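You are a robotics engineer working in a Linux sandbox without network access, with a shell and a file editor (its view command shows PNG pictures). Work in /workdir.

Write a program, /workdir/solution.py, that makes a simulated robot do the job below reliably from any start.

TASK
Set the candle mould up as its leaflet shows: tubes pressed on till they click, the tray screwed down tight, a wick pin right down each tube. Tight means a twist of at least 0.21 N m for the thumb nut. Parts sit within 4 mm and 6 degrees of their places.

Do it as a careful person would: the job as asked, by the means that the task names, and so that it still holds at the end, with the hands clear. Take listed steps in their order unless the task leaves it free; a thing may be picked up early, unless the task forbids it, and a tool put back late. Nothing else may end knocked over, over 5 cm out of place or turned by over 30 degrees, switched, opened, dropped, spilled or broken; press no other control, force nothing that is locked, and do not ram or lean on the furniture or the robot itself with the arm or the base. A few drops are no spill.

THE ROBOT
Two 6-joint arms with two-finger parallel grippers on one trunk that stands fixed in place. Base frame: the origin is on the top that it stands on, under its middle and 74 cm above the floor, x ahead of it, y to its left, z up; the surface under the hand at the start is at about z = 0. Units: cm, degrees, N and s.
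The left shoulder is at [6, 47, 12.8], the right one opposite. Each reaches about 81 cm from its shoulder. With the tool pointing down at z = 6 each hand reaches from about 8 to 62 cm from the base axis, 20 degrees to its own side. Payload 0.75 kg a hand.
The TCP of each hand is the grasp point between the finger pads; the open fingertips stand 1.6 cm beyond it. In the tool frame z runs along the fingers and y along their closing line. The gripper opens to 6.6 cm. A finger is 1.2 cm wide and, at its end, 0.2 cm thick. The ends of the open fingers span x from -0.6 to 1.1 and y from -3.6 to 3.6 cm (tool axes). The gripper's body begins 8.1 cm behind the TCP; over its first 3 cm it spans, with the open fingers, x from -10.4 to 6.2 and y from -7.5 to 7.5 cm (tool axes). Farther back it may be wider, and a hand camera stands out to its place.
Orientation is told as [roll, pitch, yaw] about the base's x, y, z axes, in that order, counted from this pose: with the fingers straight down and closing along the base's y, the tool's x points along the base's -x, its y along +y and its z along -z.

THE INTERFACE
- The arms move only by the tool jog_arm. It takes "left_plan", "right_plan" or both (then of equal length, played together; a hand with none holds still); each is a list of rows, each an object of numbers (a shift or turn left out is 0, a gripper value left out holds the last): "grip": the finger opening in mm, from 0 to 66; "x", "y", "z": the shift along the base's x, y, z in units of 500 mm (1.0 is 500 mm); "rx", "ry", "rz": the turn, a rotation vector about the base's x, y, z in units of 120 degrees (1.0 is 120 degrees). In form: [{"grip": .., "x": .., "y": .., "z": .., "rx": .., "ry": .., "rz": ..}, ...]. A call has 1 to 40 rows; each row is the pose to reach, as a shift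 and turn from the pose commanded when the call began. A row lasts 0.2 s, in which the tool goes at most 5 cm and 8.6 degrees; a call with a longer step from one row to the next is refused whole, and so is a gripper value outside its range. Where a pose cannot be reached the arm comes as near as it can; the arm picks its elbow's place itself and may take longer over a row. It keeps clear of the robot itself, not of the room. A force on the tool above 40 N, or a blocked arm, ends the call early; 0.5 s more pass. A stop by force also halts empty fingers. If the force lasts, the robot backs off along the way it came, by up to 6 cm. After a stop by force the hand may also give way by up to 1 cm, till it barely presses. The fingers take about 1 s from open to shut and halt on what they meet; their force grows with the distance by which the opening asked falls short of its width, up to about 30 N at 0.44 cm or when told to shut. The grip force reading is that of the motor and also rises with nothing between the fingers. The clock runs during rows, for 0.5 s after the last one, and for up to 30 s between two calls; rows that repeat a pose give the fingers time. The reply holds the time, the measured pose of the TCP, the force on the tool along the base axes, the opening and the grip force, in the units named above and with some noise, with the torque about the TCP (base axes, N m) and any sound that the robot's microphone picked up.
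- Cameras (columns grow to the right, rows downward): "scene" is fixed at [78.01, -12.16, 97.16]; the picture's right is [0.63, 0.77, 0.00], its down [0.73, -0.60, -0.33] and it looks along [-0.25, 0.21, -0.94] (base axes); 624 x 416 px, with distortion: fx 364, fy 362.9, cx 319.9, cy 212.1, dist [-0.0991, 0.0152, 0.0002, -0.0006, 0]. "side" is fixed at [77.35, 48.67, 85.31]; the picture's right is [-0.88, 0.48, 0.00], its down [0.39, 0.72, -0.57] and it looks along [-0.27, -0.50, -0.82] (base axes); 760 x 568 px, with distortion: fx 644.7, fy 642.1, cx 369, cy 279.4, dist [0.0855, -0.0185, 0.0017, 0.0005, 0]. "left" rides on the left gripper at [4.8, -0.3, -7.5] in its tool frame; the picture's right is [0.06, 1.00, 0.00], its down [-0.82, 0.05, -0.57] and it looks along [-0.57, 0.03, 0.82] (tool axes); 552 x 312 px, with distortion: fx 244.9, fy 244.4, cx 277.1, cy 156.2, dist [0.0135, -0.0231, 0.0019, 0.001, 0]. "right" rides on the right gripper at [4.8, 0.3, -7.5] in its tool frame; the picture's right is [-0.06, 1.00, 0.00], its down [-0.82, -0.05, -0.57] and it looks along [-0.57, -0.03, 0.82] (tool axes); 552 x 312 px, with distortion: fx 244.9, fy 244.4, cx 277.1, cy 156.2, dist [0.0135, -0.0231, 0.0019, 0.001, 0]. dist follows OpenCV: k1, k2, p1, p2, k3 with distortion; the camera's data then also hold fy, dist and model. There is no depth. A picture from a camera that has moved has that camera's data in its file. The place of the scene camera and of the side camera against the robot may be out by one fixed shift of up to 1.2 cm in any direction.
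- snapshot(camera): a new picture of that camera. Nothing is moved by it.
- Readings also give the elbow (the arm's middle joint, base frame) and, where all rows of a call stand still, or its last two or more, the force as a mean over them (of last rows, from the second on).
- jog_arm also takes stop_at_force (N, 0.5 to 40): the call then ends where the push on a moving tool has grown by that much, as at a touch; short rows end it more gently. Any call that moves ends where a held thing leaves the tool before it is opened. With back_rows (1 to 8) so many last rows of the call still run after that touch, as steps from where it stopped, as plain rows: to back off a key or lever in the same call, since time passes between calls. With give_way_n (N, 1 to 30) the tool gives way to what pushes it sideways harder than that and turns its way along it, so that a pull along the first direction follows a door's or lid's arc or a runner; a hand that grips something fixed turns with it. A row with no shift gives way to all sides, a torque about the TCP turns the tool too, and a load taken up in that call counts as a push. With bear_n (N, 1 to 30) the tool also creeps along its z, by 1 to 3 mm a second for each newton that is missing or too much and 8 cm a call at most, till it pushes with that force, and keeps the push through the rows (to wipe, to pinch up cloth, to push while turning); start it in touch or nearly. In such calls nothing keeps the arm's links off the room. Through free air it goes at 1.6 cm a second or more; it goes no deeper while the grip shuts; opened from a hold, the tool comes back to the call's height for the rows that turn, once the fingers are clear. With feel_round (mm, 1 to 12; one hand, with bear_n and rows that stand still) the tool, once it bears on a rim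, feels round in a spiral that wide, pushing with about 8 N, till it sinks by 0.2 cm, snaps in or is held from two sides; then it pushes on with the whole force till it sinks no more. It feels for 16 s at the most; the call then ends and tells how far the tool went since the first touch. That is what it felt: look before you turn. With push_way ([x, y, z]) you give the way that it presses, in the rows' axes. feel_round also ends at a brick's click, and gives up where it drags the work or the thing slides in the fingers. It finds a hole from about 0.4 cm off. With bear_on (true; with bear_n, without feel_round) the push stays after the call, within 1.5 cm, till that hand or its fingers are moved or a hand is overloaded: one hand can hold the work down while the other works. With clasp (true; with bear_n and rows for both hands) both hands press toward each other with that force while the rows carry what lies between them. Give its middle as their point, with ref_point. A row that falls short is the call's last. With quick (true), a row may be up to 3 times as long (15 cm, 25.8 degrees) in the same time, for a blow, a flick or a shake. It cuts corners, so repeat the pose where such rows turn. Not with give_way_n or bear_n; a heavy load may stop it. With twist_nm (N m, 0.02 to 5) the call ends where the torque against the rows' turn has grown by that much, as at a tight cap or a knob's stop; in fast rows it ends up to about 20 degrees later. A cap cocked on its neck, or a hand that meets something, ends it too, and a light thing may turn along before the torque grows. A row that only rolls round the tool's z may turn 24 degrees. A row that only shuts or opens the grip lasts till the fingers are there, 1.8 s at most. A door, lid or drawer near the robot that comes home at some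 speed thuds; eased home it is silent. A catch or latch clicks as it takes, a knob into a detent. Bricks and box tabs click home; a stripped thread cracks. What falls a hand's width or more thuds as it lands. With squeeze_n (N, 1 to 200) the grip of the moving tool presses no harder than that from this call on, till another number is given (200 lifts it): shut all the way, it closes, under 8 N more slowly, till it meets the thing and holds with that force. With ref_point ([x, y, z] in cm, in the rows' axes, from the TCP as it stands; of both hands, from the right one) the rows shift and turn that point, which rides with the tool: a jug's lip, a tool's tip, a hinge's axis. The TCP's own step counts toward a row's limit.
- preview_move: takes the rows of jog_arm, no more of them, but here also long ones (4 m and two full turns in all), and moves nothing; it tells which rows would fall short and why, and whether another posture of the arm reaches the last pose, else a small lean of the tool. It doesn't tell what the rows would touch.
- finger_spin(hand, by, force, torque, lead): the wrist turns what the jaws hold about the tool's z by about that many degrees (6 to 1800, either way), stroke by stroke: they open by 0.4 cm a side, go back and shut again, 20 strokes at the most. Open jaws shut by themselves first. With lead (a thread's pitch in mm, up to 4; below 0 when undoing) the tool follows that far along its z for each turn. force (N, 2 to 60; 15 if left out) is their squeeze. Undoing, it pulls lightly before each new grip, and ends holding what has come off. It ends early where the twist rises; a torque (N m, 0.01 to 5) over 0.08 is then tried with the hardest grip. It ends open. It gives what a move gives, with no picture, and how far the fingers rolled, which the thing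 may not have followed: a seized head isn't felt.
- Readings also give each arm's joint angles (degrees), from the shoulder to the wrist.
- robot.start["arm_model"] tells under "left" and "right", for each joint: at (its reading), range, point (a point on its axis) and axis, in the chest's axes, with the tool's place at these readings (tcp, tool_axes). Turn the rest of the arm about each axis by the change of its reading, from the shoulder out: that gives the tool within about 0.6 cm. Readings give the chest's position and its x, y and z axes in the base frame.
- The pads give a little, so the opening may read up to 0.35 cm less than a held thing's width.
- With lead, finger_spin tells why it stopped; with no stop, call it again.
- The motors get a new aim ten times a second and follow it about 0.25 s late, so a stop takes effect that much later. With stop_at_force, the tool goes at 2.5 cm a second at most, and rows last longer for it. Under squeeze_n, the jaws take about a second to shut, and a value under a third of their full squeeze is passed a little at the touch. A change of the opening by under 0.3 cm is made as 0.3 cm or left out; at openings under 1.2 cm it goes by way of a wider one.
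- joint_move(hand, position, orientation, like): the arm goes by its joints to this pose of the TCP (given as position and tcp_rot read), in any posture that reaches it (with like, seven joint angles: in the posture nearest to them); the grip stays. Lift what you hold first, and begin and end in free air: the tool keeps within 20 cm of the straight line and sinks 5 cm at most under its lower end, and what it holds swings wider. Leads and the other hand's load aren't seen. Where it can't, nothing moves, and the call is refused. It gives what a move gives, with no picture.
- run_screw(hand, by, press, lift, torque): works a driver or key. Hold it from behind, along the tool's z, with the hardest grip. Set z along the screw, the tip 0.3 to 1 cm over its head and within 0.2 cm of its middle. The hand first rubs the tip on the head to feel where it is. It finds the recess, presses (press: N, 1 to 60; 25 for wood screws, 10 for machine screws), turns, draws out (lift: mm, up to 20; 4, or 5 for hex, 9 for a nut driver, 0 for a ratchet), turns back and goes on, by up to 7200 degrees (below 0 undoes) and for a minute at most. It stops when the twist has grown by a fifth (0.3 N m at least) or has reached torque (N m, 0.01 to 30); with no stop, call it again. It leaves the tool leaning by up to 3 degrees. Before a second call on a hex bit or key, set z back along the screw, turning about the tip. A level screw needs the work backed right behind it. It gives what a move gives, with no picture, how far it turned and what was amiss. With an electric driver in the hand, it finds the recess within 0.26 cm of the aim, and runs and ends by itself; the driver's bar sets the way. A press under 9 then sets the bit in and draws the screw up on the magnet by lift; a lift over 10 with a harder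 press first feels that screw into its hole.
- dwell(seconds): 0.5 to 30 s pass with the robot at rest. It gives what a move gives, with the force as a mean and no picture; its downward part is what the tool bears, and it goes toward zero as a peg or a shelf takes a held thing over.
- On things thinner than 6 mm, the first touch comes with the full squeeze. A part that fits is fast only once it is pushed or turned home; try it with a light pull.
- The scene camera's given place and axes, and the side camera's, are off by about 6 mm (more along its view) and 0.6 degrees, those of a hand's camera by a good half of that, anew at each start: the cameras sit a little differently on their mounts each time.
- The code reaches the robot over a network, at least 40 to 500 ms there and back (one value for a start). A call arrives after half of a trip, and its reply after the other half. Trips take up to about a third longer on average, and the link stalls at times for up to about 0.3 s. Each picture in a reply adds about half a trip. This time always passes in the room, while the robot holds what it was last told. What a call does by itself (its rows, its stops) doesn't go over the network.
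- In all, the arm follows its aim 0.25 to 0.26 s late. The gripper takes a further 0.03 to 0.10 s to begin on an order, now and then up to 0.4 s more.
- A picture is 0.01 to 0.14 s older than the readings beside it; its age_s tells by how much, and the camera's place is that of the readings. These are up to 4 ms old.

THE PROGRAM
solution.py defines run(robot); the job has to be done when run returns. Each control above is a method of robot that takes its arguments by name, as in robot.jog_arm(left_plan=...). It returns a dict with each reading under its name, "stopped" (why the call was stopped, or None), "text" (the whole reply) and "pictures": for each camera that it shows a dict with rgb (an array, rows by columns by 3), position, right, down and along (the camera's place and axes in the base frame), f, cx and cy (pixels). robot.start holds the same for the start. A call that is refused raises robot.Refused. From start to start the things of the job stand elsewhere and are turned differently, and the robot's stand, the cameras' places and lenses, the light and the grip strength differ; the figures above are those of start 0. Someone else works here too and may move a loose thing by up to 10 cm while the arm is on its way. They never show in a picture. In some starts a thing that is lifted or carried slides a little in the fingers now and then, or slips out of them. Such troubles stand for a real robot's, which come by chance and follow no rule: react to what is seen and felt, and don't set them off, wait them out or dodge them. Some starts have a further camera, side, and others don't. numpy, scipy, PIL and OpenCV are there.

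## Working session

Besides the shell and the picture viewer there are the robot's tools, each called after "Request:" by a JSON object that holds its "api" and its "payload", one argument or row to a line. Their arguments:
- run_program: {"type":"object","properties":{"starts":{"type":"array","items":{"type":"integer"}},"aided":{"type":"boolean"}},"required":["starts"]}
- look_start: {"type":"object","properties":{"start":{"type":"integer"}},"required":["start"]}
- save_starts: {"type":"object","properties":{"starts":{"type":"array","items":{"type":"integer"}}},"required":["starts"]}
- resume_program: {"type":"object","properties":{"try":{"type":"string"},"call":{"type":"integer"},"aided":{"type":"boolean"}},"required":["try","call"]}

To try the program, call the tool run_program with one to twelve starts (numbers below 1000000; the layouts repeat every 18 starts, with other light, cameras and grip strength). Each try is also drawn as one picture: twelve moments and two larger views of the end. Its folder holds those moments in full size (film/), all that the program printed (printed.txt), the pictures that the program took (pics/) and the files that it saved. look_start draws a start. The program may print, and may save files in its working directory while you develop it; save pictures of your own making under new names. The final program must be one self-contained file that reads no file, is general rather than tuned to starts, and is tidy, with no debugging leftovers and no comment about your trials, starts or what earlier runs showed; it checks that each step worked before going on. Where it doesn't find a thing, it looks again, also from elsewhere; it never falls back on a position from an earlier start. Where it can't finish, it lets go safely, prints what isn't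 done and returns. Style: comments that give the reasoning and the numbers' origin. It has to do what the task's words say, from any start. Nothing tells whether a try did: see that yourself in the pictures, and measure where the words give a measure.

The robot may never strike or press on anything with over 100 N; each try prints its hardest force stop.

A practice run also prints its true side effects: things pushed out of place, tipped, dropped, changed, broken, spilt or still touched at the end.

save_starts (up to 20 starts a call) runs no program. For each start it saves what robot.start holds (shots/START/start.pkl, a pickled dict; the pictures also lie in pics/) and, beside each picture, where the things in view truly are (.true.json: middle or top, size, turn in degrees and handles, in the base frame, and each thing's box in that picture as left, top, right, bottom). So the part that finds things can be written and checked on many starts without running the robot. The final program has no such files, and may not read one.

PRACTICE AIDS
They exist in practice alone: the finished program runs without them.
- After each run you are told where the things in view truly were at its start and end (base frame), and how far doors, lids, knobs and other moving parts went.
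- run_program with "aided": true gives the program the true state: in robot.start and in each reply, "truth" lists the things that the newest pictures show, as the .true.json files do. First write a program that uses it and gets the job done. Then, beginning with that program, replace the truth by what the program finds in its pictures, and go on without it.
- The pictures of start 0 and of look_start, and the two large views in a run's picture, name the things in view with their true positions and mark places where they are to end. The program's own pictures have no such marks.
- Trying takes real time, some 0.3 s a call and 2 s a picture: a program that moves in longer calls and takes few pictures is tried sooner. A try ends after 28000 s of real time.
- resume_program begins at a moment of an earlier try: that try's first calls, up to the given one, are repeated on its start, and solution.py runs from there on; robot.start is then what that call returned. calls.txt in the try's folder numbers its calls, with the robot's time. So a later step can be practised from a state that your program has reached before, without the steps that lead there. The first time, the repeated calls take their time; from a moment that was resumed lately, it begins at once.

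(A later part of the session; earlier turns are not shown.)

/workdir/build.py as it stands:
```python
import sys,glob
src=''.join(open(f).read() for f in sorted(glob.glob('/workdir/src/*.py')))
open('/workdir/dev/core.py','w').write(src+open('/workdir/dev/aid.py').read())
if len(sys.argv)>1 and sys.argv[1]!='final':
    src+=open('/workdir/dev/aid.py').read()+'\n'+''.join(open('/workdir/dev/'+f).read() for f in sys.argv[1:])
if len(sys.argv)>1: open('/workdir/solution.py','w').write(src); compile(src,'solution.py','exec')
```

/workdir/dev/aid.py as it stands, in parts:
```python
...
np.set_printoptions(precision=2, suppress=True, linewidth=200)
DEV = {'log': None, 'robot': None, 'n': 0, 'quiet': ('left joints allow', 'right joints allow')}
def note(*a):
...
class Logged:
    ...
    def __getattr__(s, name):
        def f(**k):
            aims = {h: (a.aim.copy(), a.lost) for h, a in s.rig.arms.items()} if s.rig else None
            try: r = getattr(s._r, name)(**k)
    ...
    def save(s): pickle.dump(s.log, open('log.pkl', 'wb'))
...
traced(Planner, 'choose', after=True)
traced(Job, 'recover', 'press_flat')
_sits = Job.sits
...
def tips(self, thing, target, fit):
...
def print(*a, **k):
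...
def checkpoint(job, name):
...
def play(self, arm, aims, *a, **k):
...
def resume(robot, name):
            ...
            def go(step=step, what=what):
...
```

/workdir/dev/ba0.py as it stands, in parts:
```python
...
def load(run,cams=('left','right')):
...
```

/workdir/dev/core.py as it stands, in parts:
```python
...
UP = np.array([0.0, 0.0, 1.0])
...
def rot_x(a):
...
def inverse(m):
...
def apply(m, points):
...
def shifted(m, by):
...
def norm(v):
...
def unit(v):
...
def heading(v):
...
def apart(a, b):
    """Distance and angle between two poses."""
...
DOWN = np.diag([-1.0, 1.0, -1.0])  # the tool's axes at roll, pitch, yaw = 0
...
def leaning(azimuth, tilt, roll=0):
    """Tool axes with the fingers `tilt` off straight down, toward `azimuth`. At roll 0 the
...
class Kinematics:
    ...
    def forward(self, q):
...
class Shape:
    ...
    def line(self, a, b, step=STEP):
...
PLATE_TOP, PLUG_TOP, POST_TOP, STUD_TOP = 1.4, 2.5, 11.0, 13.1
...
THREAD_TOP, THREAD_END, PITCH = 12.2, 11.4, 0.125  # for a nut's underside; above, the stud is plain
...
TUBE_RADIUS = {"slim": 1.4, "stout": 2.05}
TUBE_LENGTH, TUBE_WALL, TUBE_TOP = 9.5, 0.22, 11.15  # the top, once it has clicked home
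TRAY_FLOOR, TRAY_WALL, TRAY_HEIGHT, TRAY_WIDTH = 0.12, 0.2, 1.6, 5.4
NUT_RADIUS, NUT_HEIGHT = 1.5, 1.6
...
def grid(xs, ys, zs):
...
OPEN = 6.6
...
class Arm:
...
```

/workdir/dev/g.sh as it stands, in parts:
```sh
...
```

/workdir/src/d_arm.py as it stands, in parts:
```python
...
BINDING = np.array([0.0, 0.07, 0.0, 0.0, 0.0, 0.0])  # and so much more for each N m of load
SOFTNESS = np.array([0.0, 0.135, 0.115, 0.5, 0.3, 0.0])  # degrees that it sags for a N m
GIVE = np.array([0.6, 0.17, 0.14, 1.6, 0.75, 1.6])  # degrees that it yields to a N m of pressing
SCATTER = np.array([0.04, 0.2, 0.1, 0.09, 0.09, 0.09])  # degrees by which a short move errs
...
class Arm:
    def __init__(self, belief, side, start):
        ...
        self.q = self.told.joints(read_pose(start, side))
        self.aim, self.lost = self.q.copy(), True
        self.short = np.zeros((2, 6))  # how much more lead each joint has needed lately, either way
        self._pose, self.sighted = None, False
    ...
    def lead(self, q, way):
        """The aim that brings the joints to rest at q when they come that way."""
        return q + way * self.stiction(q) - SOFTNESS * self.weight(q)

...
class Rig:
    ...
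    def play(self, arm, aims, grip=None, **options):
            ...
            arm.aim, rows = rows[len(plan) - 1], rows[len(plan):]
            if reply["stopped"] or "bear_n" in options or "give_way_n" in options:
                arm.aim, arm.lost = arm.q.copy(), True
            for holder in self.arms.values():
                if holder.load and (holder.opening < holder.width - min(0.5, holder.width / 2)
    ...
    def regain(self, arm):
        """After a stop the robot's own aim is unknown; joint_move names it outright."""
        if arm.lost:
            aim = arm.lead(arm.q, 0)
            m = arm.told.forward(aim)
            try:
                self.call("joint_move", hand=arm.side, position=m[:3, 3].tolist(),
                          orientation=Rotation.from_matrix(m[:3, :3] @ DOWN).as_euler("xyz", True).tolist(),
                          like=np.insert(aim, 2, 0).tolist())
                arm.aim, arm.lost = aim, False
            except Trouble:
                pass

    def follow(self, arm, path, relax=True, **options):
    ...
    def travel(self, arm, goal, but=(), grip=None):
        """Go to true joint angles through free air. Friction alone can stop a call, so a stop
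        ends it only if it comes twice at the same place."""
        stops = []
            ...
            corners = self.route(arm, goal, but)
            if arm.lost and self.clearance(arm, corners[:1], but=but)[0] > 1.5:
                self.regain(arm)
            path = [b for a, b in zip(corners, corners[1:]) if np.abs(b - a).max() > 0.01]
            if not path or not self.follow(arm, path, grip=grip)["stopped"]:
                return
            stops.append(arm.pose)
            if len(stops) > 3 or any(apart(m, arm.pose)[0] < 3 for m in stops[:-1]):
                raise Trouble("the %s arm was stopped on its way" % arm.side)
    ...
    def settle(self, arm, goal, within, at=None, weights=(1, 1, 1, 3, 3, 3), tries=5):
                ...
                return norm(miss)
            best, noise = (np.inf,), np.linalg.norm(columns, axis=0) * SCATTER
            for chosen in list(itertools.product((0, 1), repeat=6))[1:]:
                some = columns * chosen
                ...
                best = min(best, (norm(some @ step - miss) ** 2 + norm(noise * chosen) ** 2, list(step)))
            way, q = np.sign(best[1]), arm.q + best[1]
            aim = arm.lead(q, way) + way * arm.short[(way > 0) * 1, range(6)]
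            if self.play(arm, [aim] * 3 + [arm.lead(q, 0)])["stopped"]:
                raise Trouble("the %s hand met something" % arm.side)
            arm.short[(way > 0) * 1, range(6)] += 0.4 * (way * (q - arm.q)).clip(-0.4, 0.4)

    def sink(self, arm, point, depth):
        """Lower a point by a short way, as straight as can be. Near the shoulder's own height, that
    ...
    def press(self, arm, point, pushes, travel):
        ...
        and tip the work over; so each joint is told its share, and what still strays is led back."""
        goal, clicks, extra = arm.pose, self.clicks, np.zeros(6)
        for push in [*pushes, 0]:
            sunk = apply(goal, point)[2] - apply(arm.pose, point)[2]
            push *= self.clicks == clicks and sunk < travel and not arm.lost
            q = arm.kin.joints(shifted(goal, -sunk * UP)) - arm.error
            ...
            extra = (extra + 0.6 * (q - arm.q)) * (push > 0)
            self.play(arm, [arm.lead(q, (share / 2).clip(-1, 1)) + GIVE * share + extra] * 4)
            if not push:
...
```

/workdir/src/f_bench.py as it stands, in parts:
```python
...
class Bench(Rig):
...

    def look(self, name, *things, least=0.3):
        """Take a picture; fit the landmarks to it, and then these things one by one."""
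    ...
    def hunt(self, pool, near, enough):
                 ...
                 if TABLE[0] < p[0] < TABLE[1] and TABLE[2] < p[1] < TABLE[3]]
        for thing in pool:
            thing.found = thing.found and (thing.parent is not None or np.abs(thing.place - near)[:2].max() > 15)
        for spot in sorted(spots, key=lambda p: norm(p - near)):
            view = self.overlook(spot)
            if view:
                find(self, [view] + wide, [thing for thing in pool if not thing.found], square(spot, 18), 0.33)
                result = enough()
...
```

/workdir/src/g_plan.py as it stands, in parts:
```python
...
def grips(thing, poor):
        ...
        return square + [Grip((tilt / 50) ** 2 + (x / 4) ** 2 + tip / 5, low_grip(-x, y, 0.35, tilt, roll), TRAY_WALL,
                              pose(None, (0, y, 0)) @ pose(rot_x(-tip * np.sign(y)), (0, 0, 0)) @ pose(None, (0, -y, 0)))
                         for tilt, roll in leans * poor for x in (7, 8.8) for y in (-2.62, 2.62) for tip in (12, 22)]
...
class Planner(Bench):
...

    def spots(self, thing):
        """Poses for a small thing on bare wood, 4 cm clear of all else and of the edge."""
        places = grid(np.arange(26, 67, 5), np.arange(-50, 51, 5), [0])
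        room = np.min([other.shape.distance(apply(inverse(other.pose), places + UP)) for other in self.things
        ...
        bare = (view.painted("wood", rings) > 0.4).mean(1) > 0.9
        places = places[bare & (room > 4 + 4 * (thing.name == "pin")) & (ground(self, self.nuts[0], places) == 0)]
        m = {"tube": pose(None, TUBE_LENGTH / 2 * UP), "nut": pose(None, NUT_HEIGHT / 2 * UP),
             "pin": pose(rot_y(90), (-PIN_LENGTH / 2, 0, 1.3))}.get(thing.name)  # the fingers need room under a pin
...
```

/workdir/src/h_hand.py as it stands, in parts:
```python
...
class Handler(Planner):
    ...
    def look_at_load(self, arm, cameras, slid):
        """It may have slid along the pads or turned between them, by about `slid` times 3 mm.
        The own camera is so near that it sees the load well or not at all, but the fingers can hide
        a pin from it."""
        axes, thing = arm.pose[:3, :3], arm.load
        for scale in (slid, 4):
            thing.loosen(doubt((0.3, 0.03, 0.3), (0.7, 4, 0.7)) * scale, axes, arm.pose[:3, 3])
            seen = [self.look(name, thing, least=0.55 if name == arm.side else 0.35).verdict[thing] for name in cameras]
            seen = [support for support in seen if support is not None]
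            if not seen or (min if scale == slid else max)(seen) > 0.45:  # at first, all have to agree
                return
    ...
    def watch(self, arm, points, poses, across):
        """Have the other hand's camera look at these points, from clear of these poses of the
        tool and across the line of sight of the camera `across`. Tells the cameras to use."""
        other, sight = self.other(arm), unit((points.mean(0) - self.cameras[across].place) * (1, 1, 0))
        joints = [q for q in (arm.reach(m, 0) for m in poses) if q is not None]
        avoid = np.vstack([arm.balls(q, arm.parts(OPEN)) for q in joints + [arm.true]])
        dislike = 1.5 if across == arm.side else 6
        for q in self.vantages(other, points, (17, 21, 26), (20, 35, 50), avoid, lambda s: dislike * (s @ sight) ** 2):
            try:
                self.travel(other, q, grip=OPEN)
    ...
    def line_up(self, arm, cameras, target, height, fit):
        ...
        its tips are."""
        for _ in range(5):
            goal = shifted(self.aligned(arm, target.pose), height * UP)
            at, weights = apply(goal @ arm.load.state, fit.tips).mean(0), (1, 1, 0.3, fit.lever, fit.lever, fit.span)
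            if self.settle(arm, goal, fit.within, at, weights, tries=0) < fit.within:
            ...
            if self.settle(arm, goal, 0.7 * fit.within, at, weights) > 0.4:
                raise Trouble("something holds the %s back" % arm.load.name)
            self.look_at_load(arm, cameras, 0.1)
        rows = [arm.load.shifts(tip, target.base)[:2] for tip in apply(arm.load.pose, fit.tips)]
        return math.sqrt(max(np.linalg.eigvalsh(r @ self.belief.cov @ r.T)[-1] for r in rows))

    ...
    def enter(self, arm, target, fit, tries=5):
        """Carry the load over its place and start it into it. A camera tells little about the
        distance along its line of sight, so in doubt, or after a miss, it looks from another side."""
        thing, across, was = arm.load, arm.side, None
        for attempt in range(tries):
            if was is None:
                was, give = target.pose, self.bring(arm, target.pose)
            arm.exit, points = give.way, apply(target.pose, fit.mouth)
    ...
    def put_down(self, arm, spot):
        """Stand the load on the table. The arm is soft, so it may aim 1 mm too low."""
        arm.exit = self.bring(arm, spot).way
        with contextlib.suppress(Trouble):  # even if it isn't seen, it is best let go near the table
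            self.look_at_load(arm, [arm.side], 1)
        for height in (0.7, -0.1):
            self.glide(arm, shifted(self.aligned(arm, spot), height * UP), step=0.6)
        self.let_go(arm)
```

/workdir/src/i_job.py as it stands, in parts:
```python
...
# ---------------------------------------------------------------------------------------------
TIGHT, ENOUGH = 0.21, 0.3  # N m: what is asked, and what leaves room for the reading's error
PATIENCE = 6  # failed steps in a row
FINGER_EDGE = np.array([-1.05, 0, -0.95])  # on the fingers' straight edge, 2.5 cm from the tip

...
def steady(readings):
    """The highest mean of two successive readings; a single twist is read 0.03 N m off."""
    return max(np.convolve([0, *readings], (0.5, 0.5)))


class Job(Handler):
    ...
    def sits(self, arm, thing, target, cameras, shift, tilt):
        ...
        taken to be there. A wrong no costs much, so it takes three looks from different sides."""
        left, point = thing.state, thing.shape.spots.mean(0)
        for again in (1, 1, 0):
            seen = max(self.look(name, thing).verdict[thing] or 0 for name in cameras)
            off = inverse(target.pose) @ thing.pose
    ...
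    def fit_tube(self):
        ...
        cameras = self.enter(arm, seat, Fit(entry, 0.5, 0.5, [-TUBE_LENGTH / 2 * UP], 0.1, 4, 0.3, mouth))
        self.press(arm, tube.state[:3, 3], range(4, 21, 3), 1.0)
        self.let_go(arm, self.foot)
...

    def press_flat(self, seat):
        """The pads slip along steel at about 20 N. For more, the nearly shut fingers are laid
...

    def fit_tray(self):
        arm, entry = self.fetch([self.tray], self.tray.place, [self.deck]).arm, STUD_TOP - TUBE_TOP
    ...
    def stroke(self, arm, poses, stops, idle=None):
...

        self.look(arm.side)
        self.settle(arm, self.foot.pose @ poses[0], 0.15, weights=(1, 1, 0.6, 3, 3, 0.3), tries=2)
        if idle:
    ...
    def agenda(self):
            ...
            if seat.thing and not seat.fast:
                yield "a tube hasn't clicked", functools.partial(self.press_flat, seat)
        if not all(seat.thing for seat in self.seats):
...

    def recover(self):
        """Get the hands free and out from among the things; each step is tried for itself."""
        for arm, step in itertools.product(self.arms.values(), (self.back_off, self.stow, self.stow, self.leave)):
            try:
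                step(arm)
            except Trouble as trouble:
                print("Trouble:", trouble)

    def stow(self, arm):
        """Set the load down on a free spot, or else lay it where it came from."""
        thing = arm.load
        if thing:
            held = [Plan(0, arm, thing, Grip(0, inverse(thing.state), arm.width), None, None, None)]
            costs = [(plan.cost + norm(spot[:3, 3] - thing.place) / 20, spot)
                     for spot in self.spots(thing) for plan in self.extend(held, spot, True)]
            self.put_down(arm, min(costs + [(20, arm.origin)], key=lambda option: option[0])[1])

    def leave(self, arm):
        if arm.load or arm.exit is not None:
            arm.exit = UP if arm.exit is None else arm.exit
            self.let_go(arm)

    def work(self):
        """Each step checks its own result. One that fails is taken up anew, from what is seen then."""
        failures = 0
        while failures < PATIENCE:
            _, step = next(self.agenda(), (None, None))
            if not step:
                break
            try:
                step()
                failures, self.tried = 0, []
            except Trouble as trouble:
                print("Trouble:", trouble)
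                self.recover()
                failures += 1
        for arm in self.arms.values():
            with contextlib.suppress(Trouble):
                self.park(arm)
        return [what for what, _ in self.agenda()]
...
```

View /workdir/view/a.png

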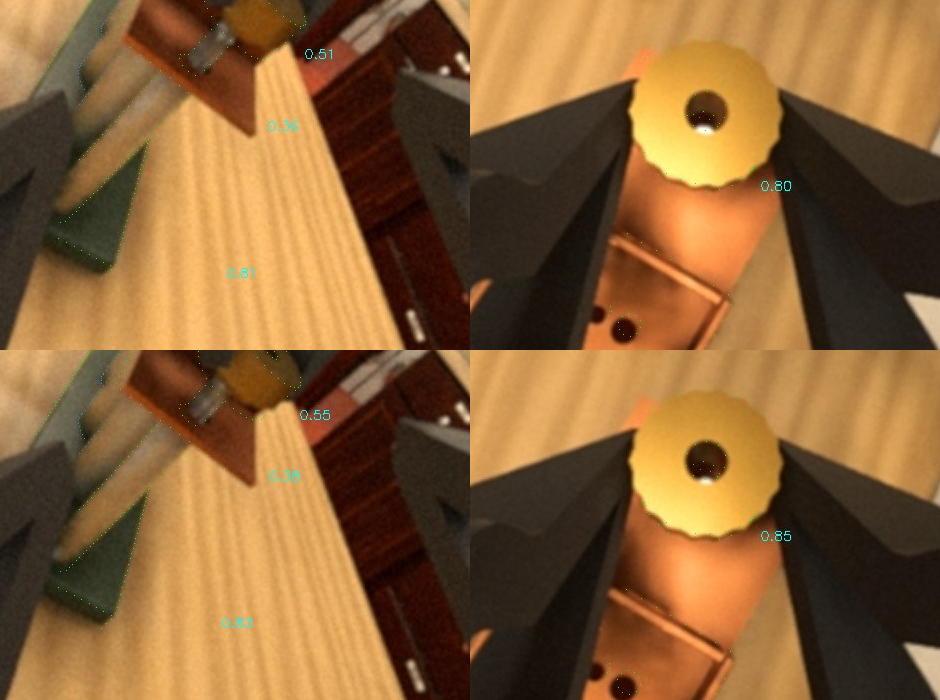

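```bash
cd /workdir; cp -r src /tmp/src_bak2; python3 - <<'E'
import re
def sub(f,a,b):
    s=open('src/'+f).read(); assert s.count(a)==1,(f,a,s.count(a)); open('src/'+f,'w').write(s.replace(a,b))
f='d_arm.py'
sub(f,'''SOFTNESS = np.array([0.0, 0.135, 0.115, 0.5, 0.3, 0.0])  # degrees that it sags for a N m
''','''DROOP = np.array([0.0, 0.25, -0.08, 0.0, 0.0, 0.0])  # degrees that it sags in any posture
SOFTNESS = np.array([0.0, 0.135, 0.115, 0.5, 0.3, 0.0])  # and so much more for each N m
''')
sub(f,"return q + way * self.stiction(q) - SOFTNESS * self.weight(q)","return q + way * self.stiction(q) - DROOP - SOFTNESS * self.weight(q)")
sub(f,"self.aim, self.lost = self.q.copy(), True\n        self.short","self.aim = self.q.copy()\n        self.short")
sub(f,'''            if reply["stopped"] or "bear_n" in options or "give_way_n" in options:
                arm.aim, arm.lost = arm.q.copy(), True
''','''            if reply["stopped"] or "bear_n" in options:
                arm.aim = arm.q.copy()
''')
sub(f,'''        """After a stop the robot's own aim is unknown; joint_move names it outright."""
        if arm.lost:
            aim = arm.lead(arm.q, 0)
            m = arm.told.forward(aim)
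            try:
                self.call("joint_move", hand=arm.side, position=m[:3, 3].tolist(),
                          orientation=Rotation.from_matrix(m[:3, :3] @ DOWN).as_euler("xyz", True).tolist(),
                          like=np.insert(aim, 2, 0).tolist())
                arm.aim, arm.lost = aim, False
            except Trouble:
                pass
''','''        """Rows count from the robot's own aim, which is unknown after a stop and drifts by
        millimetres over many calls. A joint_move to where the arm is names it outright."""
        aim = arm.lead(arm.q, 0)
        m = arm.told.forward(aim)
        with contextlib.suppress(Trouble):
            self.call("joint_move", hand=arm.side, position=m[:3, 3].tolist(),
                      orientation=Rotation.from_matrix(m[:3, :3] @ DOWN).as_euler("xyz", True).tolist(),
                      like=np.insert(aim, 2, 0).tolist())
            arm.aim = aim
''')
sub(f,'''        """Go to true joint angles through free air. Friction alone can stop a call, so a stop
        ends it only if it comes twice at the same place."""''','''        """Go to true joint angles through free air. Friction alone can stop a call, mostly with
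        the elbow nearly straight; so a stop ends it only if it comes twice at the same place."""''')
sub(f,'''            if arm.lost and self.clearance(arm, corners[:1], but=but)[0] > 1.5:
''','''            if self.clearance(arm, corners[:1], but=but)[0] > 1:
''')
sub(f,'''            if len(stops) > 3 or any(apart(m, arm.pose)[0] < 3 for m in stops[:-1]):''',
'''            if len(stops) > 8 or any(apart(m, arm.pose)[0] < (3 if arm.q[2] > 55 else 0.7) for m in stops[:-1]):''')
sub(f,'''            best, noise = (np.inf,), np.linalg.norm(columns, axis=0) * SCATTER
''','''            best, noise = (norm(miss) ** 2, []), np.linalg.norm(columns, axis=0) * SCATTER
''')
sub(f,'''            way, q = np.sign(best[1]), arm.q + best[1]
''','''            if not best[1]:
                return norm(miss)
            way, q = np.sign(best[1]), arm.q + best[1]
''')
sub(f,'''            arm.short[(way > 0) * 1, range(6)] += 0.4 * (way * (q - arm.q)).clip(-0.4, 0.4)
''','''            arm.short[(way > 0) * 1, range(6)] += 0.4 * (way * (q - arm.q)).clip(-0.4, 0.4)
            arm.short = arm.short.clip(-0.7 * STICTION, 0.7)
''')
sub(f,'''        goal, clicks, extra = arm.pose, self.clicks, np.zeros(6)
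''','''        goal, clicks, extra, stopped = arm.pose, self.clicks, np.zeros(6), False
''')
sub(f,"sunk < travel and not arm.lost","sunk < travel and not stopped")
sub(f,"            self.play(arm, [arm.lead(q, (share / 2).clip(-1, 1)) + GIVE * share + extra] * 4)","            stopped = self.play(arm, [arm.lead(q, (share / 2).clip(-1, 1)) + GIVE * share + extra] * 4)[\"stopped\"]")
sub('f_bench.py','''            for arm in self.arms.values():
                self.regain(arm)
''','')
f='h_hand.py'
sub(f,'''        The own camera is so near that it sees the load well or not at all, but the fingers can hide
        a pin from it."""''','''        The own camera is so near that it sees the load well or not at all, but the fingers can hide
        a pin from it. So if the cameras don't agree at first, it has the first say."""''')
sub(f,'''        for scale in (slid, 4):
''','''        for scale, order in ((slid, cameras), (4, sorted(cameras, key=lambda name: name != arm.side))):
''')
sub(f,"0.35).verdict[thing] for name in cameras]","0.35).verdict[thing] for name in order]")
sub(f,"(seen) > 0.45:  # at first, all have to agree","(seen) > 0.45:")
sub(f,'''        for _ in range(5):
            goal = shifted(self.aligned(arm, target.pose), height * UP)
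''','''        self.regain(arm)
        for _ in range(5):
            goal, before = shifted(self.aligned(arm, target.pose), height * UP), arm.q
''')
sub(f,'''                raise Trouble("something holds the %s back" % arm.load.name)
''','''                raise Trouble("something holds the %s back" % arm.load.name)
            if arm.q is before:
                break
''')
sub('i_job.py',"range(4, 21, 3), 1.0)","range(4, 23, 3), 1.0)")
E
sed -i "s/(a.aim.copy(), a.lost)/(a.aim.copy(), False)/; s/'quiet': ('left joints allow', 'right joints allow')/'quiet': ('left joints allow', 'right joints allow', 'stops so far')/" dev/aid.py
cat > dev/q13.py <<'E'
def run(robot):
    robot, job = resume(robot, 'c0611')
    self = job
    try:
        plan = self.fetch(self.nuts, self.pin_board.place, [stud for stud in self.studs if not stud.thing])
        entry, tip = STUD_TOP - THREAD_TOP, -NUT_HEIGHT / 2 * UP
        fit = Fit(entry, 0.3, 0.7, [tip], 0.06, 1, 0.1, tip + around(0.6, (0.4, entry)))
        arm, target, thing = plan.arm, plan.goal, plan.thing
        give = self.bring(arm, target.pose); arm.exit, points = give.way, apply(target.pose, fit.mouth)
        cameras = self.watch(arm, points, [shifted(give.pose, d * give.way) for d in (0, HOVER)], arm.side)
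        self.look_at_load(arm, cameras, 1)
        self.line_up(arm, cameras, target, fit.entry + fit.gap, fit)
        checkpoint(job, 'n1')
        for off in [(0, 0), (.1, 0), (-.1, 0), (0, .1), (0, -.1), (.2, 0), (-.2, 0), (0, .2), (0, -.2), (0.3, 0), (-0.3, 0)]:
            note('F TRIAL', off)
            T = Place(target.base, shifted(target.at, (*off, 0)))
            self.line_up(arm, cameras, T, fit.entry + fit.gap, fit); tips(self, thing, target, fit)
            self.sink(arm, points.mean(0), fit.gap + fit.dip)
            self.look_at_load(arm, cameras, 0.4)
            if self.height(thing, target, fit) > fit.entry - fit.dip / 2:
                t0 = robot.time
                r = self.play(arm, [arm.aim] * 3, bear_n=3, feel_round=4, push_way=[0, 0, -1]); note('F felt', robot.time - t0, arm.force)
                self.look_at_load(arm, cameras, 0.4)
                self.height(thing, target, fit); note('F foot', job.foot.place, heading(job.foot.pose[:, 0]))
                self.regain(arm)
            self.glide(arm, shifted(self.aligned(arm, target.pose), 1.6 * UP), step=0.4)
            self.look_at_load(arm, cameras, 1)
    except Exception: traceback.print_exc(); note('EXC', traceback.format_exc())
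    finally: robot.save()
E
python3 build.py q13.py
```

```text
(no output)
```

Request:
{"api": "resume_program", "payload": {
  "try": "038_start27",
  "call": 611
}}

```text
start 27: the program ran to its end; ended at 1835 s after 219 calls; force stops 0; side effects: taper nut1 is still touched; picture: runs/039_start27/film.png
truly, at the start (base frame, cm): candle mould foot middle [43.4, 5.7, 6.6], turned 75.0 degrees; pouring tray middle [59.7, 4.0, 0.8], turned 107.0 degrees; wick pin middle [43.8, 27.7, 6.9], turned 89.0 degrees; wick pin middle [43.8, 32.1, 6.9], turned 89.0 degrees; wick pin middle [43.8, 36.5, 6.9], turned 89.0 degrees; wick pin middle [43.9, 40.9, 6.9], turned 89.0 degrees; slim mould tube middle [59.7, -30.1, 2.3], turned 10.0 degrees; stout mould tube middle [57.0, -21.4, 5.7], turned 84.0 degrees; stout mould tube middle [51.0, -26.9, 3.0], turned 27.0 degrees; slim mould tube middle [44.5, -16.4, 2.3], turned -104.0 degrees; thumb nut middle [51.5, 34.1, 1.7], turned -85.0 degrees; thumb nut middle [61.7, 32.8, 0.8], turned 174.0 degrees; candle mould leaflet middle [21.9, 4.3, 13.3], turned 81.0 degrees; tube board middle [52.0, -25.4, 1.3], turned 84.0 degrees; wick pin board middle [48.4, 34.2, 2.7], turned 89.0 degrees
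truly, at the end (base frame, cm): candle mould foot middle [42.9, 5.7, 6.6], turned 73.0 degrees; pouring tray middle [43.0, 5.6, 11.9], turned 73.0 degrees; wick pin middle [43.9, 27.7, 6.9], turned 89.0 degrees; wick pin middle [43.9, 32.1, 6.9], turned 89.0 degrees; wick pin middle [44.0, 36.5, 6.9], turned 89.0 degrees; wick pin middle [44.0, 40.9, 6.9], turned 89.0 degrees; slim mould tube middle [40.6, -1.7, 6.4], turned -150.0 degrees; stout mould tube middle [43.7, 8.4, 6.4], turned 75.0 degrees; stout mould tube middle [42.1, 3.1, 6.4], turned -73.0 degrees; slim mould tube middle [45.2, 13.2, 6.4], turned -120.0 degrees; thumb nut middle [46.8, 18.1, 12.2], turned -56.0 degrees; thumb nut middle [40.0, -6.9, 14.0], turned 151.0 degrees; tube board middle [52.0, -25.4, 1.3], turned 84.0 degrees; candle mould leaflet middle [21.9, 4.3, 13.3], turned 81.0 degrees; wick pin board middle [48.4, 34.2, 2.7], turned 89.0 degrees
```

```bash
cd /workdir; W=150 dev/g.sh 039_start27 611 900 "TRIAL|TIPS|felt|F foot|jog_arm|EXC|PRINT|choose" | awk '!(/TIPS/ && last==$1){print} {last=$1}' | sed "s/{'bear.*}//"
```

```text
 616 choose [nut,nut,nut] -> Plan(7.0 left nut take 1.9 [61.84 33.1 1.73]/43 give 3.3 [40.36 -6.64 13.92]/40) goal @[-13.1 0. 13. ] (0.2s)
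 652 TIPS [-0.03 0.02 1.22] tilt [-1.06 -0.71]
 652 F TRIAL (0, 0)
 653 TIPS [-0.01 0.02 1.24] tilt [-1.06 -0.74]
 656 TIPS [-0.07 0.05 0.94] tilt [-1.48 -1.15]
 657 < jog_arm  the left tool went since the first touch: [-0.11, 0.13, -0.93] | stopped in row 
 657 F felt 5.2999999999999545 [-9.8 11.3 -6.9]
 659 TIPS [-0.01 0.17 0.06] tilt [1.03 0.32]
 659 F foot [43.89 5.25 0.04] 75.24712707815544
 663 F TRIAL (0.1, 0)
 671 TIPS [ 0.03 -0.02 1.13] tilt [0.29 0.09]
 674 TIPS [ 0.08 -0.12 1.03] tilt [0.36 0.1 ]
 675 < jog_arm  the left tool went since the first touch: [-0.32, 0.06, -0.61] | stopped in row 
 675 F felt 11.200000000000045 [-1.4 -0.4 -1.4]
 677 TIPS [-0. 0.19 0.41] tilt [1.84 1.51]
 677 F foot [43.89 5.25 0.04] 75.24732211653112
 681 F TRIAL (-0.1, 0)
 689 TIPS [0.01 0. 1.18] tilt [0.5 0.09]
 692 TIPS [-0.15 -0.04 0.99] tilt [ 0.21 -0.26]
 693 < jog_arm  the left tool went since the first touch: [-0.3, 0.37, -0.96] | stopped in row 3
 693 F felt 8.699999999999818 [-5.6 8. -4.5]
 695 TIPS [-0.02 0.13 0.05] tilt [1.34 0.47]
 695 F foot [43.89 5.25 0.04] 75.24443354431837
 699 F TRIAL (0, 0.1)
 700 TIPS [ 0.02 -0.03 1.26] tilt [0.95 0.27]
 703 TIPS [-0.03 0.12 0.08] tilt [1.2 0.33]
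 706 F TRIAL (0, -0.1)
 711 TIPS [-0.01 -0.01 1.32] tilt [0.04 0.38]
 714 TIPS [-0.02 -0.1 0.99] tilt [-0.17 0.14]
 715 < jog_arm  the left tool went since the first touch: [-0.36, 0.28, -0.94] | stopped in row 
 715 F felt 9.800000000000182 [ 7.3 -8.8 6. ]
 717 TIPS [-0. 0.13 0.04] tilt [0.97 0.51]
 717 F foot [43.88 5.25 0.04] 75.24159082375199
 721 F TRIAL (0.2, 0)
 736 TIPS [0.02 0.02 1.06] tilt [0.06 0.06]
 739 TIPS [ 0.22 -0. 1. ] tilt [-0.12 -0.06]
 740 < jog_arm  the left tool went since the first touch: [-0.64, 0.08, -0.93] | stopped in row 
 740 F felt 12.700000000000045 [-5.4 7.1 -4. ]
 742 TIPS [0. 0.41 0.11] tilt [1.38 0.99]
 742 F foot [43.88 5.25 0.04] 75.235760759283
 746 F TRIAL (-0.2, 0)
 753 TIPS [ 0.01 -0.04 1.21] tilt [0.42 0.37]
 756 TIPS [-0.24 -0.13 1. ] tilt [0.56 0.22]
 757 < jog_arm  the left tool went since the first touch: [-0.38, 0.4, -0.97] | stopped in row 3
 757 F felt 8.5 [-10.2 15. -8.4]
 759 TIPS [0. 0.29 0.05] tilt [1.27 0.59]
 759 F foot [43.88 5.25 0.04] 75.23400593204819
 763 F TRIAL (0, 0.2)
 767 TIPS [-0.02 -0.02 1.14] tilt [ 0.18 -0.65]
 770 TIPS [-0.01 0.22 0.23] tilt [-0.18 -0.98]
 773 F TRIAL (0, -0.2)
 781 TIPS [-0.05 0. 1.14] tilt [-0.23 0.09]
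 784 TIPS [-0.13 -0.32 0.99] tilt [0.24 0.24]
 785 < jog_arm  the left tool went since the first touch: [0.48, -0.33, -0.55] | stopped in row 
 785 F felt 9.399999999999864 [-5. 7.1 -3.5]
 787 TIPS [-0.38 -0.91 0.48] tilt [0.55 0.34]
 787 F foot [43.88 5.25 0.04] 75.22702672501738
 791 F TRIAL (0.3, 0)
 796 TIPS [-0.03 0.02 1.2 ] tilt [-0.16 -0.29]
 799 TIPS [ 0.2 -0.04 0.99] tilt [-0.38 -0.3 ]
 800 < jog_arm  the left tool went since the first touch: [0.73, -0.23, -0.59] | stopped in row 
 800 F felt 15.300000000000182 [-3.6 4.9 -2.9]
 802 TIPS [ 0.04 -0.92 0.46] tilt [0.07 0.12]
 802 F foot [43.88 5.24 0.04] 75.22416225967444
 806 F TRIAL (-0.3, 0)
 820 TIPS [-0. 0.01 1.16] tilt [ 0.47 -0.26]
 823 TIPS [-0.36 -0.06 0.97] tilt [ 0.63 -0.3 ]
 824 < jog_arm  the left tool went since the first touch: [0.47, -0.46, -0.57] | stopped in row 
 824 F felt 10.599999999999909 [ 13.2 -17. 7.2]
 826 TIPS [-0.8 -0.73 0.46] tilt [ 0.75 -0.31]
 826 F foot [43.89 5.24 0.04] 75.2209632687109
```

```bash
cd /workdir; for r in runs/037_start* runs/038_start*; do [ -f $r/notes.txt ] && grep -B0 "F twist\|F nut" $r/notes.txt | awk -v r=${r#runs/} '/F nut/{print r, p2; print r, p1, $0} {p2=p1; p1=$0}' | sed 's/F twist//; s/  */ /g; s/turns/t/; s/ 0\./ ./g; s/-0\./-./g'; done | cut -c1-210
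```

```text
037_start3 483 .36 t 5.83 [ .03 .04 .07 -.06 .05 .07 .05 .17 .17 .36] 
037_start3 -- 490 F nut [ .03 -.03 -.23]
037_start3 697 .32 t 5.83 [0.09 .06 .15 .13 .25 .27 .32] 
037_start3 -- 704 F nut [-.04 .06 .05]
037_start6 500 .31 t 5.83 [ .01 -.02 .02 .03 .04 -.02 .01 .1 -.02 .11 .31] 
037_start6 -- 507 F nut [-.02 .03 -.08]
038_start18 537 .39 t 6.61 [0.5 .27] 
038_start18 -- 544 F nut [-.1 .01 .02]
038_start18 864 .34 t 6.22 [0.05 .06 .06 .14 .17 .17 .07 .22 .33 .34] 
038_start18 -- 871 F nut [ .01 .09 -.04]
038_start20 515 .34 t 6.22 [0.02 .01 . .05 .05 .05 .07 .07 .25 .42] 
038_start20 -- 522 F nut [-.13 .08 .2 ]
038_start20 997 .31 t 6.61 [0.12 .27 .34] 
038_start20 -- 1004 F nut [ .03 .07 -.18]
038_start25 607 .35 t 6.22 [0.03 .07 .06 .04 .03 .07 .03 .06 .01 .19 .5 ] 
038_start25 -- 614 F nut [-.02 -.01 -.06]
038_start25 851 .39 t 6.42 [0.09 .14 .15 .22 .22 .36 .42] 
038_start25 -- 858 F nut [-.06 .03 .18]
038_start27 604 .38 t 6.22 [-.01 .03 .05 .04 .03 . .03 .07 .11 .39 .37] 
038_start27 -- 611 F nut [-.01 -.04 -.02]
038_start27 1106 .34 t 6.22 [0.14 .19 .26 .15 .32 .36] 
038_start27 -- 1113 F nut [ .01 .05 -.05]
038_start35 505 .31 t 6.61 [0.15 .47] 
038_start35 -- 512 F nut [-.19 .01 -.07]
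```

```bash
cd /workdir; f(){ W=400 dev/g.sh $1 $2 $3 "F twist" | sed 's/F twist//; s/  */ /g; s/turns/t/; s/ 0\./ ./g; s/-0\./-./g' | awk '{ if (NF<8) printf "%s ", $5 $6; else print "\n" $0 }'; echo; }; f 037_start3 522 700; f 038_start18 680 870; f 038_start20 806 1000; f 038_start25 700 860; f 038_start27 928 1110
```

```text
 560 .06 t .00 [0.06] [ .02 .02 .02 .03 -.01 .04 .02 .03 .08 .01 .06 .05 .02 .02]
[0.] [0.06] [0.03] [0.05] [0.07] [0.07] [0.07] [0.03] [-.03] [0.09] [0.03] [0.05] [0.02] 
 686 .09 t 5.44 [-.01 .05 . .04 .09 .07 .02 .03 -.03 -.02 .03 .01 .04 .05] 

 697 .32 t 5.83 [0.09 .06 .15 .13 .25 .27 .32] 


 723 .03 t .39 [0.06] [0.04 .04 .04 .04 .04 .04 .04 .04 .04 .04 .04 .04 .05 .05]
[0.03] [0.06] [0.07] [0.] [0.05] [0.03] [0.02] [0.04] [0.] [-.01] [0.07] [0.04] [0.04] 
 848 .06 t 5.83 [ .01 .05 .04 .03 .03 .05 .06 -.04 .04 .02 .03 .04 .02 .05] 

 864 .34 t 6.22 [0.05 .06 .06 .14 .17 .17 .07 .22 .33 .34] 


 843 .00 t .39 [-.] [0.04 .04 .04 .03 .03 .03 .03 .03 .03 .03 .03 .03 .03 .03]
[0.04] [0.03] [0.01] [0.02] [0.04] [0.03] [0.05] [0.05] [0.07] [0.07] [0.01] [-.] [0.02] 
 970 .05 t 5.83 [ .05 -.02 .04 .05 .04 .06 .05 .02 .03 .05 .02 .01 .03 .05] 

 990 .23 t 6.22 [ .02 .04 -.01 -. .01 .04 .03 . .04 .09 .1 .14 .23 .24] 
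[0.12.27 

 745 .02 t .58 [0.04] [0.04 .04 .04 .04 .04 .03 .03 .03 .03 .03 .03 .03 .03 .02 .02 .02 .02 .02 .02 .02 .02]
[0.05] [0.02] [0.05] [0.04] [0.09] [0.04] [0.02] [0.03] 
 839 .11 t 5.83 [ .03 .04 .01 . .01 .02 .03 .04 -.01 .02 .06 .03 .07 .06 .06 .12 .07 .12 .05 .09 .13] 

 851 .39 t 6.42 [0.09 .14 .15 .22 .22 .36 .42] 


 967 .01 t .39 [0.01] [0.03 .03 .02 .01 .01 .01 . .01 .01 .01 .02 .03 .04 .05]
[0.08] [0.] [0.01] [0.05] [-.03] [0.01] [0.02] [0.] [0.] [0.02] [0.03] [0.02] [-.01] 
1095 .07 t 5.83 [0.03 .02 .04 .05 .05 .06 .06 .07 .06 .07 .05 .03 .03 .05] 

1106 .34 t 6.22 [0.14 .19 .26 .15 .32 .36] 
```

```bash
cd /workdir; python3 - <<'E'
def sub(f,a,b):
    s=open('src/'+f).read(); assert s.count(a)==1,(f,a,s.count(a)); open('src/'+f,'w').write(s.replace(a,b))
f='f_bench.py'
sub(f,'''    def look(self, name, *things, least=0.3):''','''    def jolt(self, by):
        """The mould stands loose, and a touch may have shifted it by so many cm."""
        self.foot.loosen(doubt((by, by, 0), (0, 0, 5 * by)))

    def look(self, name, *things, least=0.3):''')
sub(f,'''        for thing in pool:
            thing.found = thing.found and (thing.parent is not None or np.abs(thing.place - near)[:2].max() > 15)
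        for spot in sorted(spots, key=lambda p: norm(p - near)):
            view = self.overlook(spot)
            if view:
''','''        stale = [thing for thing in pool if thing.found and not thing.parent]
        for spot in sorted(spots, key=lambda p: norm(p - near)):
            view = self.overlook(spot)
            if view:
                for thing in [thing for thing in stale if np.abs(thing.place - spot)[:2].max() < 15]:
                    thing.found = False
                    stale.remove(thing)
''')
f='g_plan.py'
sub(f,'''    def spots(self, thing):
        """Poses for a small thing on bare wood, 4 cm clear of all else and of the edge."""
''','''    def bare_places(self, thing):
        """Places on bare wood, 4 cm clear of the table's edge and of all else but this thing."""
''')
sub(f,'''        places = places[bare & (room > 4 + 4 * (thing.name == "pin")) & (ground(self, self.nuts[0], places) == 0)]
''','''        return places[bare & (room > 4 + 4 * (thing.name == "pin")) & (ground(self, self.nuts[0], places) == 0)]

    def spots(self, thing):
        """Poses in which a small thing can be set down. Once the mould is built up, its tray
        may be the only place that both hands reach; a nut lies there between the holes."""
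        places = self.bare_places(thing)
        if thing.name == "nut" and self.tray.parent is self.foot:
            places = np.vstack([places, apply(self.tray.pose, grid((-5.4, 0, 5.4), [0], [TRAY_FLOOR]))])
''')
sub(f,"pose(None, (0, y, 0)) @ pose(rot_x(-tip * np.sign(y)), (0, 0, 0)) @ pose(None, (0, -y, 0)))","pose(rot_x(-tip * np.sign(y)), (0, y, 0)) @ pose(None, (0, -y, 0)))")
f='h_hand.py'
sub(f,'''        tool and across the line of sight of the camera `across`. Tells the cameras to use."""
        other, sight = self.other(arm), unit((points.mean(0) - self.cameras[across].place) * (1, 1, 0))
''','''        tool and across the line of sight of the camera `across`. Tells the cameras to use."""
        other, sight = self.other(arm), unit((points.mean(0) - self.cameras[across].place) * (1, 1, 0))
        hidden = unit(arm.pose[:3, 1] * (1, 1, 0)) * (arm.load in self.nuts)  # from there, behind a finger
''')
sub(f,'''        dislike = 1.5 if across == arm.side else 6
        for q in self.vantages(other, points, (17, 21, 26), (20, 35, 50), avoid, lambda s: dislike * (s @ sight) ** 2):
''','''
        def dislike(line):
            return (1.5 if across == arm.side else 6) * (line @ sight) ** 2 + 4 * (unit(line[:2]) @ hidden[:2]) ** 4

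        for q in self.vantages(other, points, (17, 21, 26), (20, 35, 50), avoid, dislike):
''')
sub(f,'''        distance along its line of sight, so in doubt, or after a miss, it looks from another side."""
        thing, across, was = arm.load, arm.side, None
''','''        distance along its line of sight, so in doubt, or after a miss, it looks from another side.
        A nut's bore has only 1 mm to spare, but it can be felt onto the stud's top."""
        thing, across, was = arm.load, arm.side, None
        self.jolt(0.1)
''')
sub(f,'''            self.look_at_load(arm, cameras, 0.4)
            if self.height(thing, target, fit) < fit.entry - fit.dip / 2:
                return cameras
            self.sink(arm, points.mean(0), -fit.gap - 0.3)
''','''            for feel in (False, True)[:1 + (thing in self.nuts and attempt > 0)]:
                if feel:
                    self.play(arm, [arm.aim] * 3, bear_n=3, feel_round=3, push_way=[0, 0, -1])
                self.jolt(0.3 if feel else 0.05)
                self.look_at_load(arm, cameras, 0.4)
                if self.height(thing, target, fit) < fit.entry - fit.dip / 2:
                    return cameras
            self.sink(arm, points.mean(0), min(-0.3, thing.place[2] - target.pose[2, 3] - fit.entry) - fit.gap)
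''')
sub(f,'''        """Stand the load on the table. The arm is soft, so it may aim 1 mm too low."""
        arm.exit = self.bring(arm, spot).way
''','''        """Stand the load on a spot. The arm is soft, so it may aim 1 mm too low."""
        thing, arm.exit = arm.load, self.bring(arm, spot).way
''')
sub(f,'''            self.glide(arm, shifted(self.aligned(arm, spot), height * UP), step=0.6)
        self.let_go(arm)
''','''            self.glide(arm, shifted(self.aligned(arm, spot), height * UP), step=0.6)
        self.let_go(arm)
        thing.put(pose(spot[:3, :3], (*thing.place[:2], spot[2, 3])), doubt(0.2, 2))
''')
f='i_job.py'
sub(f,"TIGHT, ENOUGH = 0.21, 0.3 ","TIGHT, ENOUGH = 0.21, 0.32 ")
sub(f,'''    """The highest mean of two successive readings; a single twist is read 0.03 N m off."""
    return max(np.convolve([0, *readings], (0.5, 0.5)))
''','''    """The twist that these readings prove. One is 0.03 N m off, so it takes the mean of two
    successive ones, or a single one less 0.1."""
    return max(*np.convolve([0, *readings], (0.5, 0.5)), max(readings) - 0.1)
''')
sub(f,'''        left, point = thing.state, thing.shape.spots.mean(0)
''','''        left, point = thing.state, thing.shape.spots.mean(0)
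        self.jolt(0.1)
''')
sub(f,'''        self.look(arm.side)
        self.settle(arm, self.foot.pose @ poses[0], 0.15''','''        self.jolt(0.04)
        self.look(arm.side)
        self.settle(arm, self.foot.pose @ poses[0], 0.15''')
sub(f,'''        self.let_go(arm)
        if best < TIGHT:''','''        self.let_go(arm)
        self.jolt(0.3)
        self.tray.loosen(doubt((0.05, 0.05, 0.03), 0.2))  # its holes have 1 mm of play
        if best < TIGHT:''')
s=open('src/'+f).read(); a=s.index('    def press_flat'); b=s.index('    def fit_tray')
s=s[:a]+'''    def press_rim(self, seat):
        """The pads slip along steel at about 20 N. For more, the fingertips are set on the tube's
        rim, one on each side."""
        tube, clicks, options = seat.thing, self.clicks, []
        opening = 2 * TUBE_RADIUS[tube.kind] - TUBE_WALL - FINGERTIP

        def top(height):
            return pose(None, tube.place + (TUBE_LENGTH / 2 + height) * UP)

        for arm, tilt, roll in itertools.product(self.arms.values(), (0, 15, 30, 45), (0, 180)):
            tip = np.array([PAD_MIDDLE + np.sign(tilt) * (-0.4 if roll else 0.5), 0, 1.6])  # its lowest corner
            poses = [top(0.8) @ spin @ pose(leaning(0, tilt, roll)) @ pose(None, -tip) for spin in SPINS]
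            stance = self.stance(arm, poses, opening, 3, but=[tube])
            options.append((stance.cost + (tilt / 30) ** 2, arm, stance.pose, tip))
        _, arm, m, tip = min(options, key=lambda option: option[0])
        if m is None:
            raise Trouble("no hand gets onto the tube's rim")
        self.tried.append(m)
        tool = pose(m[:3, :3]) @ pose(None, -tip)
        self.go(arm, arm.reach(shifted(m, 3 * UP), 0), grip=OPEN)
        self.review(arm.side)
        self.grip(arm, opening)
        arm.exit, arm.width = UP, opening
        for height in (1.5, 0.4):
            self.glide(arm, top(height) @ tool, step=0.8)
            self.look(arm.side, tube)
            self.settle(arm, top(height) @ tool, 0.07, top(height)[:3, 3], (1, 1, 0.3, 1, 1, 0.1))
        self.sink(arm, top(0)[:3, 3], apply(arm.pose, tip)[2] - top(0)[2, 3])
        self.press(arm, tip, range(4, 38, 3), 1.2)
        self.jolt(0.1)
        arm.exit = None
        self.glide(arm, shifted(arm.pose, 4 * UP))
        if self.clicks == clicks:
            raise Trouble("the tube doesn't click")
        seat.fast = True

'''+s[b:]
s=s.replace("self.press_flat","self.press_rim").replace("FINGER_EDGE = np.array([-1.05, 0, -0.95])  # on the fingers' straight edge, 2.5 cm from the tip","FINGERTIP = 0.25  # its thickness")
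a=s.index('    def recover'); b=s.index('    def work')
s=s[:a]+'''    def recover(self):
        """Get the hands free and out from among the things; each step is tried for itself."""
        for arm in self.arms.values():
            for step in (self.back_off, self.stow, self.stow, self.shed, self.shed, self.leave):
                try:
                    step(arm)
                except Trouble as trouble:
                    print("Trouble:", trouble)

    def stow(self, arm):
        """Set the load down on a free spot, or else lay it where it came from."""
        thing = arm.load
        if thing:
            held = [Plan(0, arm, thing, Grip(0, inverse(thing.state), arm.width), None, None, None)]
            costs = [(plan.cost + norm(spot[:3, 3] - thing.place) / 20 + spot[2, 3] / 3, spot)
                     for spot in self.spots(thing) for plan in self.extend(held, spot, True)]
            self.put_down(arm, min(costs + [(20, arm.origin)], key=lambda option: option[0])[1])

    def shed(self, arm):
        """A load that is held askew is lowered just as it hangs, and let go 4 mm over the wood."""
        if arm.load:
            parts, level = arm.parts(), pose(arm.pose[:3, :3])
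            low = (apply(level, parts[:, :3])[:, 2] - parts[:, 3]).min()
            poses = [pose(None, place + (0.4 - low) * UP) @ spin @ level @ pose(None, -arm.load.state[:3, 3] * (1, 1, 0))
                     for place in self.bare_places(arm.load) for spin in SPINS[::2]]
            stance = self.stance(arm, poses, arm.width + 1, 5, but=[arm.load])
            if stance.pose is None:
                raise Trouble("there is no place for the %s" % arm.load.name)
            self.go(arm, arm.reach(shifted(stance.pose, 5 * UP), 0))
            arm.exit = stance.way
            self.glide(arm, stance.pose, step=0.6)
            self.let_go(arm)

    def leave(self, arm):
        if arm.load or arm.exit is not None:
            arm.exit = UP if arm.exit is None else arm.exit
            self.let_go(arm)

'''+s[b:]
open('src/'+f,'w').write(s)
E
sed -i "s/'press_flat'/'press_rim', 'shed'/" dev/aid.py; python3 build.py; cd dev; python3 t36.py 1 n; python3 t36.py 0 n
```

```text
 1 N l 11.2 t11/50v e71/66 | N l  2.8 t20/20^ e61/72 9s
 3 N l  6.2 t40/40^ e64/68 | N l  1.6 t20/20^ e58/78 2s
 5 N l 21.1 t13/60v e62/34 | N l  2.8 t10/10^ e55/69 16s
 7 N l 15.5 t60/60v e60/50 | N l  2.8 t20/20^ e56/65 16s
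 9 N l  6.9 t40/40^ e71/67 | N l  2.6 t10/10^ e59/66 1s
11 N l  6.1 t40/40^ e63/64 | N l  2.6 t10/10^ e63/67 1s
13 N l 13.5 t50/50v e75/62 | N l  2.5 t10/10^ e67/65 16s
15 N l 14.0 t50/50v e70/54 | N l  2.4 t10/10^ e70/93 20s
17 N l 16.4 t60/60v e123/49 | N l  2.7 t20/20^ e106/64 7s
 0 N l 13.0 t50/50v e68/71 | N l  2.7 t20/20^ e68/81 17s
 2 N l  6.7 t50/50v e72/54 | N l  2.6 t10/10^ e71/63 1s
 4 N l 11.7 t50/50v e141/71 | N l  2.6 t10/10^ e118/67 14s
 6 N l  7.9 t 8/40^ e69/62 | N l  2.4 t58/10v e63/63 1s
 8 N l 25.1 t20/20^ e100/82 det | N l  3.0 t20/20^ e100/57 8s
10 N l 12.4 t21/60v e51/55 | N l  2.6 t10/10^ e116/64 12s
12 N l  7.8 t50/50v e62/56 | N l  2.6 t52/10v e140/58 1s
14 N l  2.4 t10/10^ e64/81 | N l  4.4 t40/40^ e88/58 1s
16 N l 13.6 t50/50v e63/66 | N l  2.6 t20/20^ e57/73 14s
```

```bash
cd /workdir; python3 - <<'E'
def sub(f,a,b):
    s=open('src/'+f).read(); assert s.count(a)==1,(f,a,s.count(a)); open('src/'+f,'w').write(s.replace(a,b))
sub('i_job.py',''' @ spin @ level @ pose(None, -arm.load.state[:3, 3] * (1, 1, 0))
''',''' @ spin @ level
''')
E
python3 build.py; cd dev; cat > t43.py <<'E'
from world import *
import core
core.note=lambda *a: None
for s in map(int,sys.argv[1:]):
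    j=world(s,1); j.nuts[0].put(shifted(j.studs[1].pose,-.8*UP),doubt(.01,.01),j.foot); nut=j.nuts[1]
    blanks=[Plan(g.cost,a,nut,g,None,None,None) for a in j.arms.values() for g in grips(nut,0)]
    E_=j.endings(blanks,[j.studs[0]]); B=j.extend(blanks,nut.pose,False,every=True)
    print(s,j.foot.place,nut.place,'end',[(p.arm.side[0],round(p.cost,1)) for p in E_[:2]],'beg',[(p.arm.side[0],round(p.cost,1)) for p in B[:2]])
    for x in (-8,-5.4,0,5.4,8):
        spot=j.tray.pose@pose(None,(x,0,TRAY_FLOOR+.8))
        f=lambda P:[(p.arm.side[0],round(p.cost,1),round(p.grip.cost,1),round((p.give if P is a else p.take).cost,1)) for p in P[:1]]
        a=j.extend(B,spot,True); b=j.extend([p for p in E_ if p.arm.side=='right'],spot,False); print('  ',x,f(a),f(b))
E
python3 t43.py 5 8 17 | sed 's/np.float64//g'
```

```text
5 [49.2  1.4  0. ] [63.  35.9  1.3] end [('r', (1.0)), ('r', (1.0))] beg [('l', (5.4)), ('l', (6.8))]
   -8 [] [('r', (6.2), 1.0, (5.1))]
   -5.4 [] [('r', (4.5), 1.0, (3.5))]
   0 [] [('r', (7.6), 1.8, (5.8))]
   5.4 [] [('r', (10.4), 1.8, (8.7))]
   8 [] []
8 [54.7  1.1  0. ] [51.6 28.5  1.2] end [('r', (1.0)), ('r', (1.0))] beg [('l', (2.7)), ('l', (3.1))]
   -8 [] [('r', (10.3), 1.8, (8.5))]
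   -5.4 [] [('r', (8.4), 1.8, (6.6))]
   0 [('l', (12.9), 1.8, (6.3))] [('r', (11.9), 1.8, (10.1))]
   5.4 [('l', (7.2), 1.0, (2.9))] []
   8 [('l', (13.1), 0.4, (10.4))] []
17 [44.4 -3.4  0. ] [44.8 20.   0.8] end [('r', (0.0)), ('r', (0.0))] beg [('l', (2.7)), ('l', (3.0))]
   -8 [] [('r', (5.0), 0.1, (4.8))]
   -5.4 [] [('r', (2.8), 0.1, (2.7))]
   0 [('l', (8.7), 1.0, (5.4))] [('r', (4.1), 0.4, (3.7))]
   5.4 [('l', (5.3), 0.4, (2.6))] [('r', (7.2), 1.0, (6.2))]
   8 [('l', (10.9), 0.4, (8.2))] []
```

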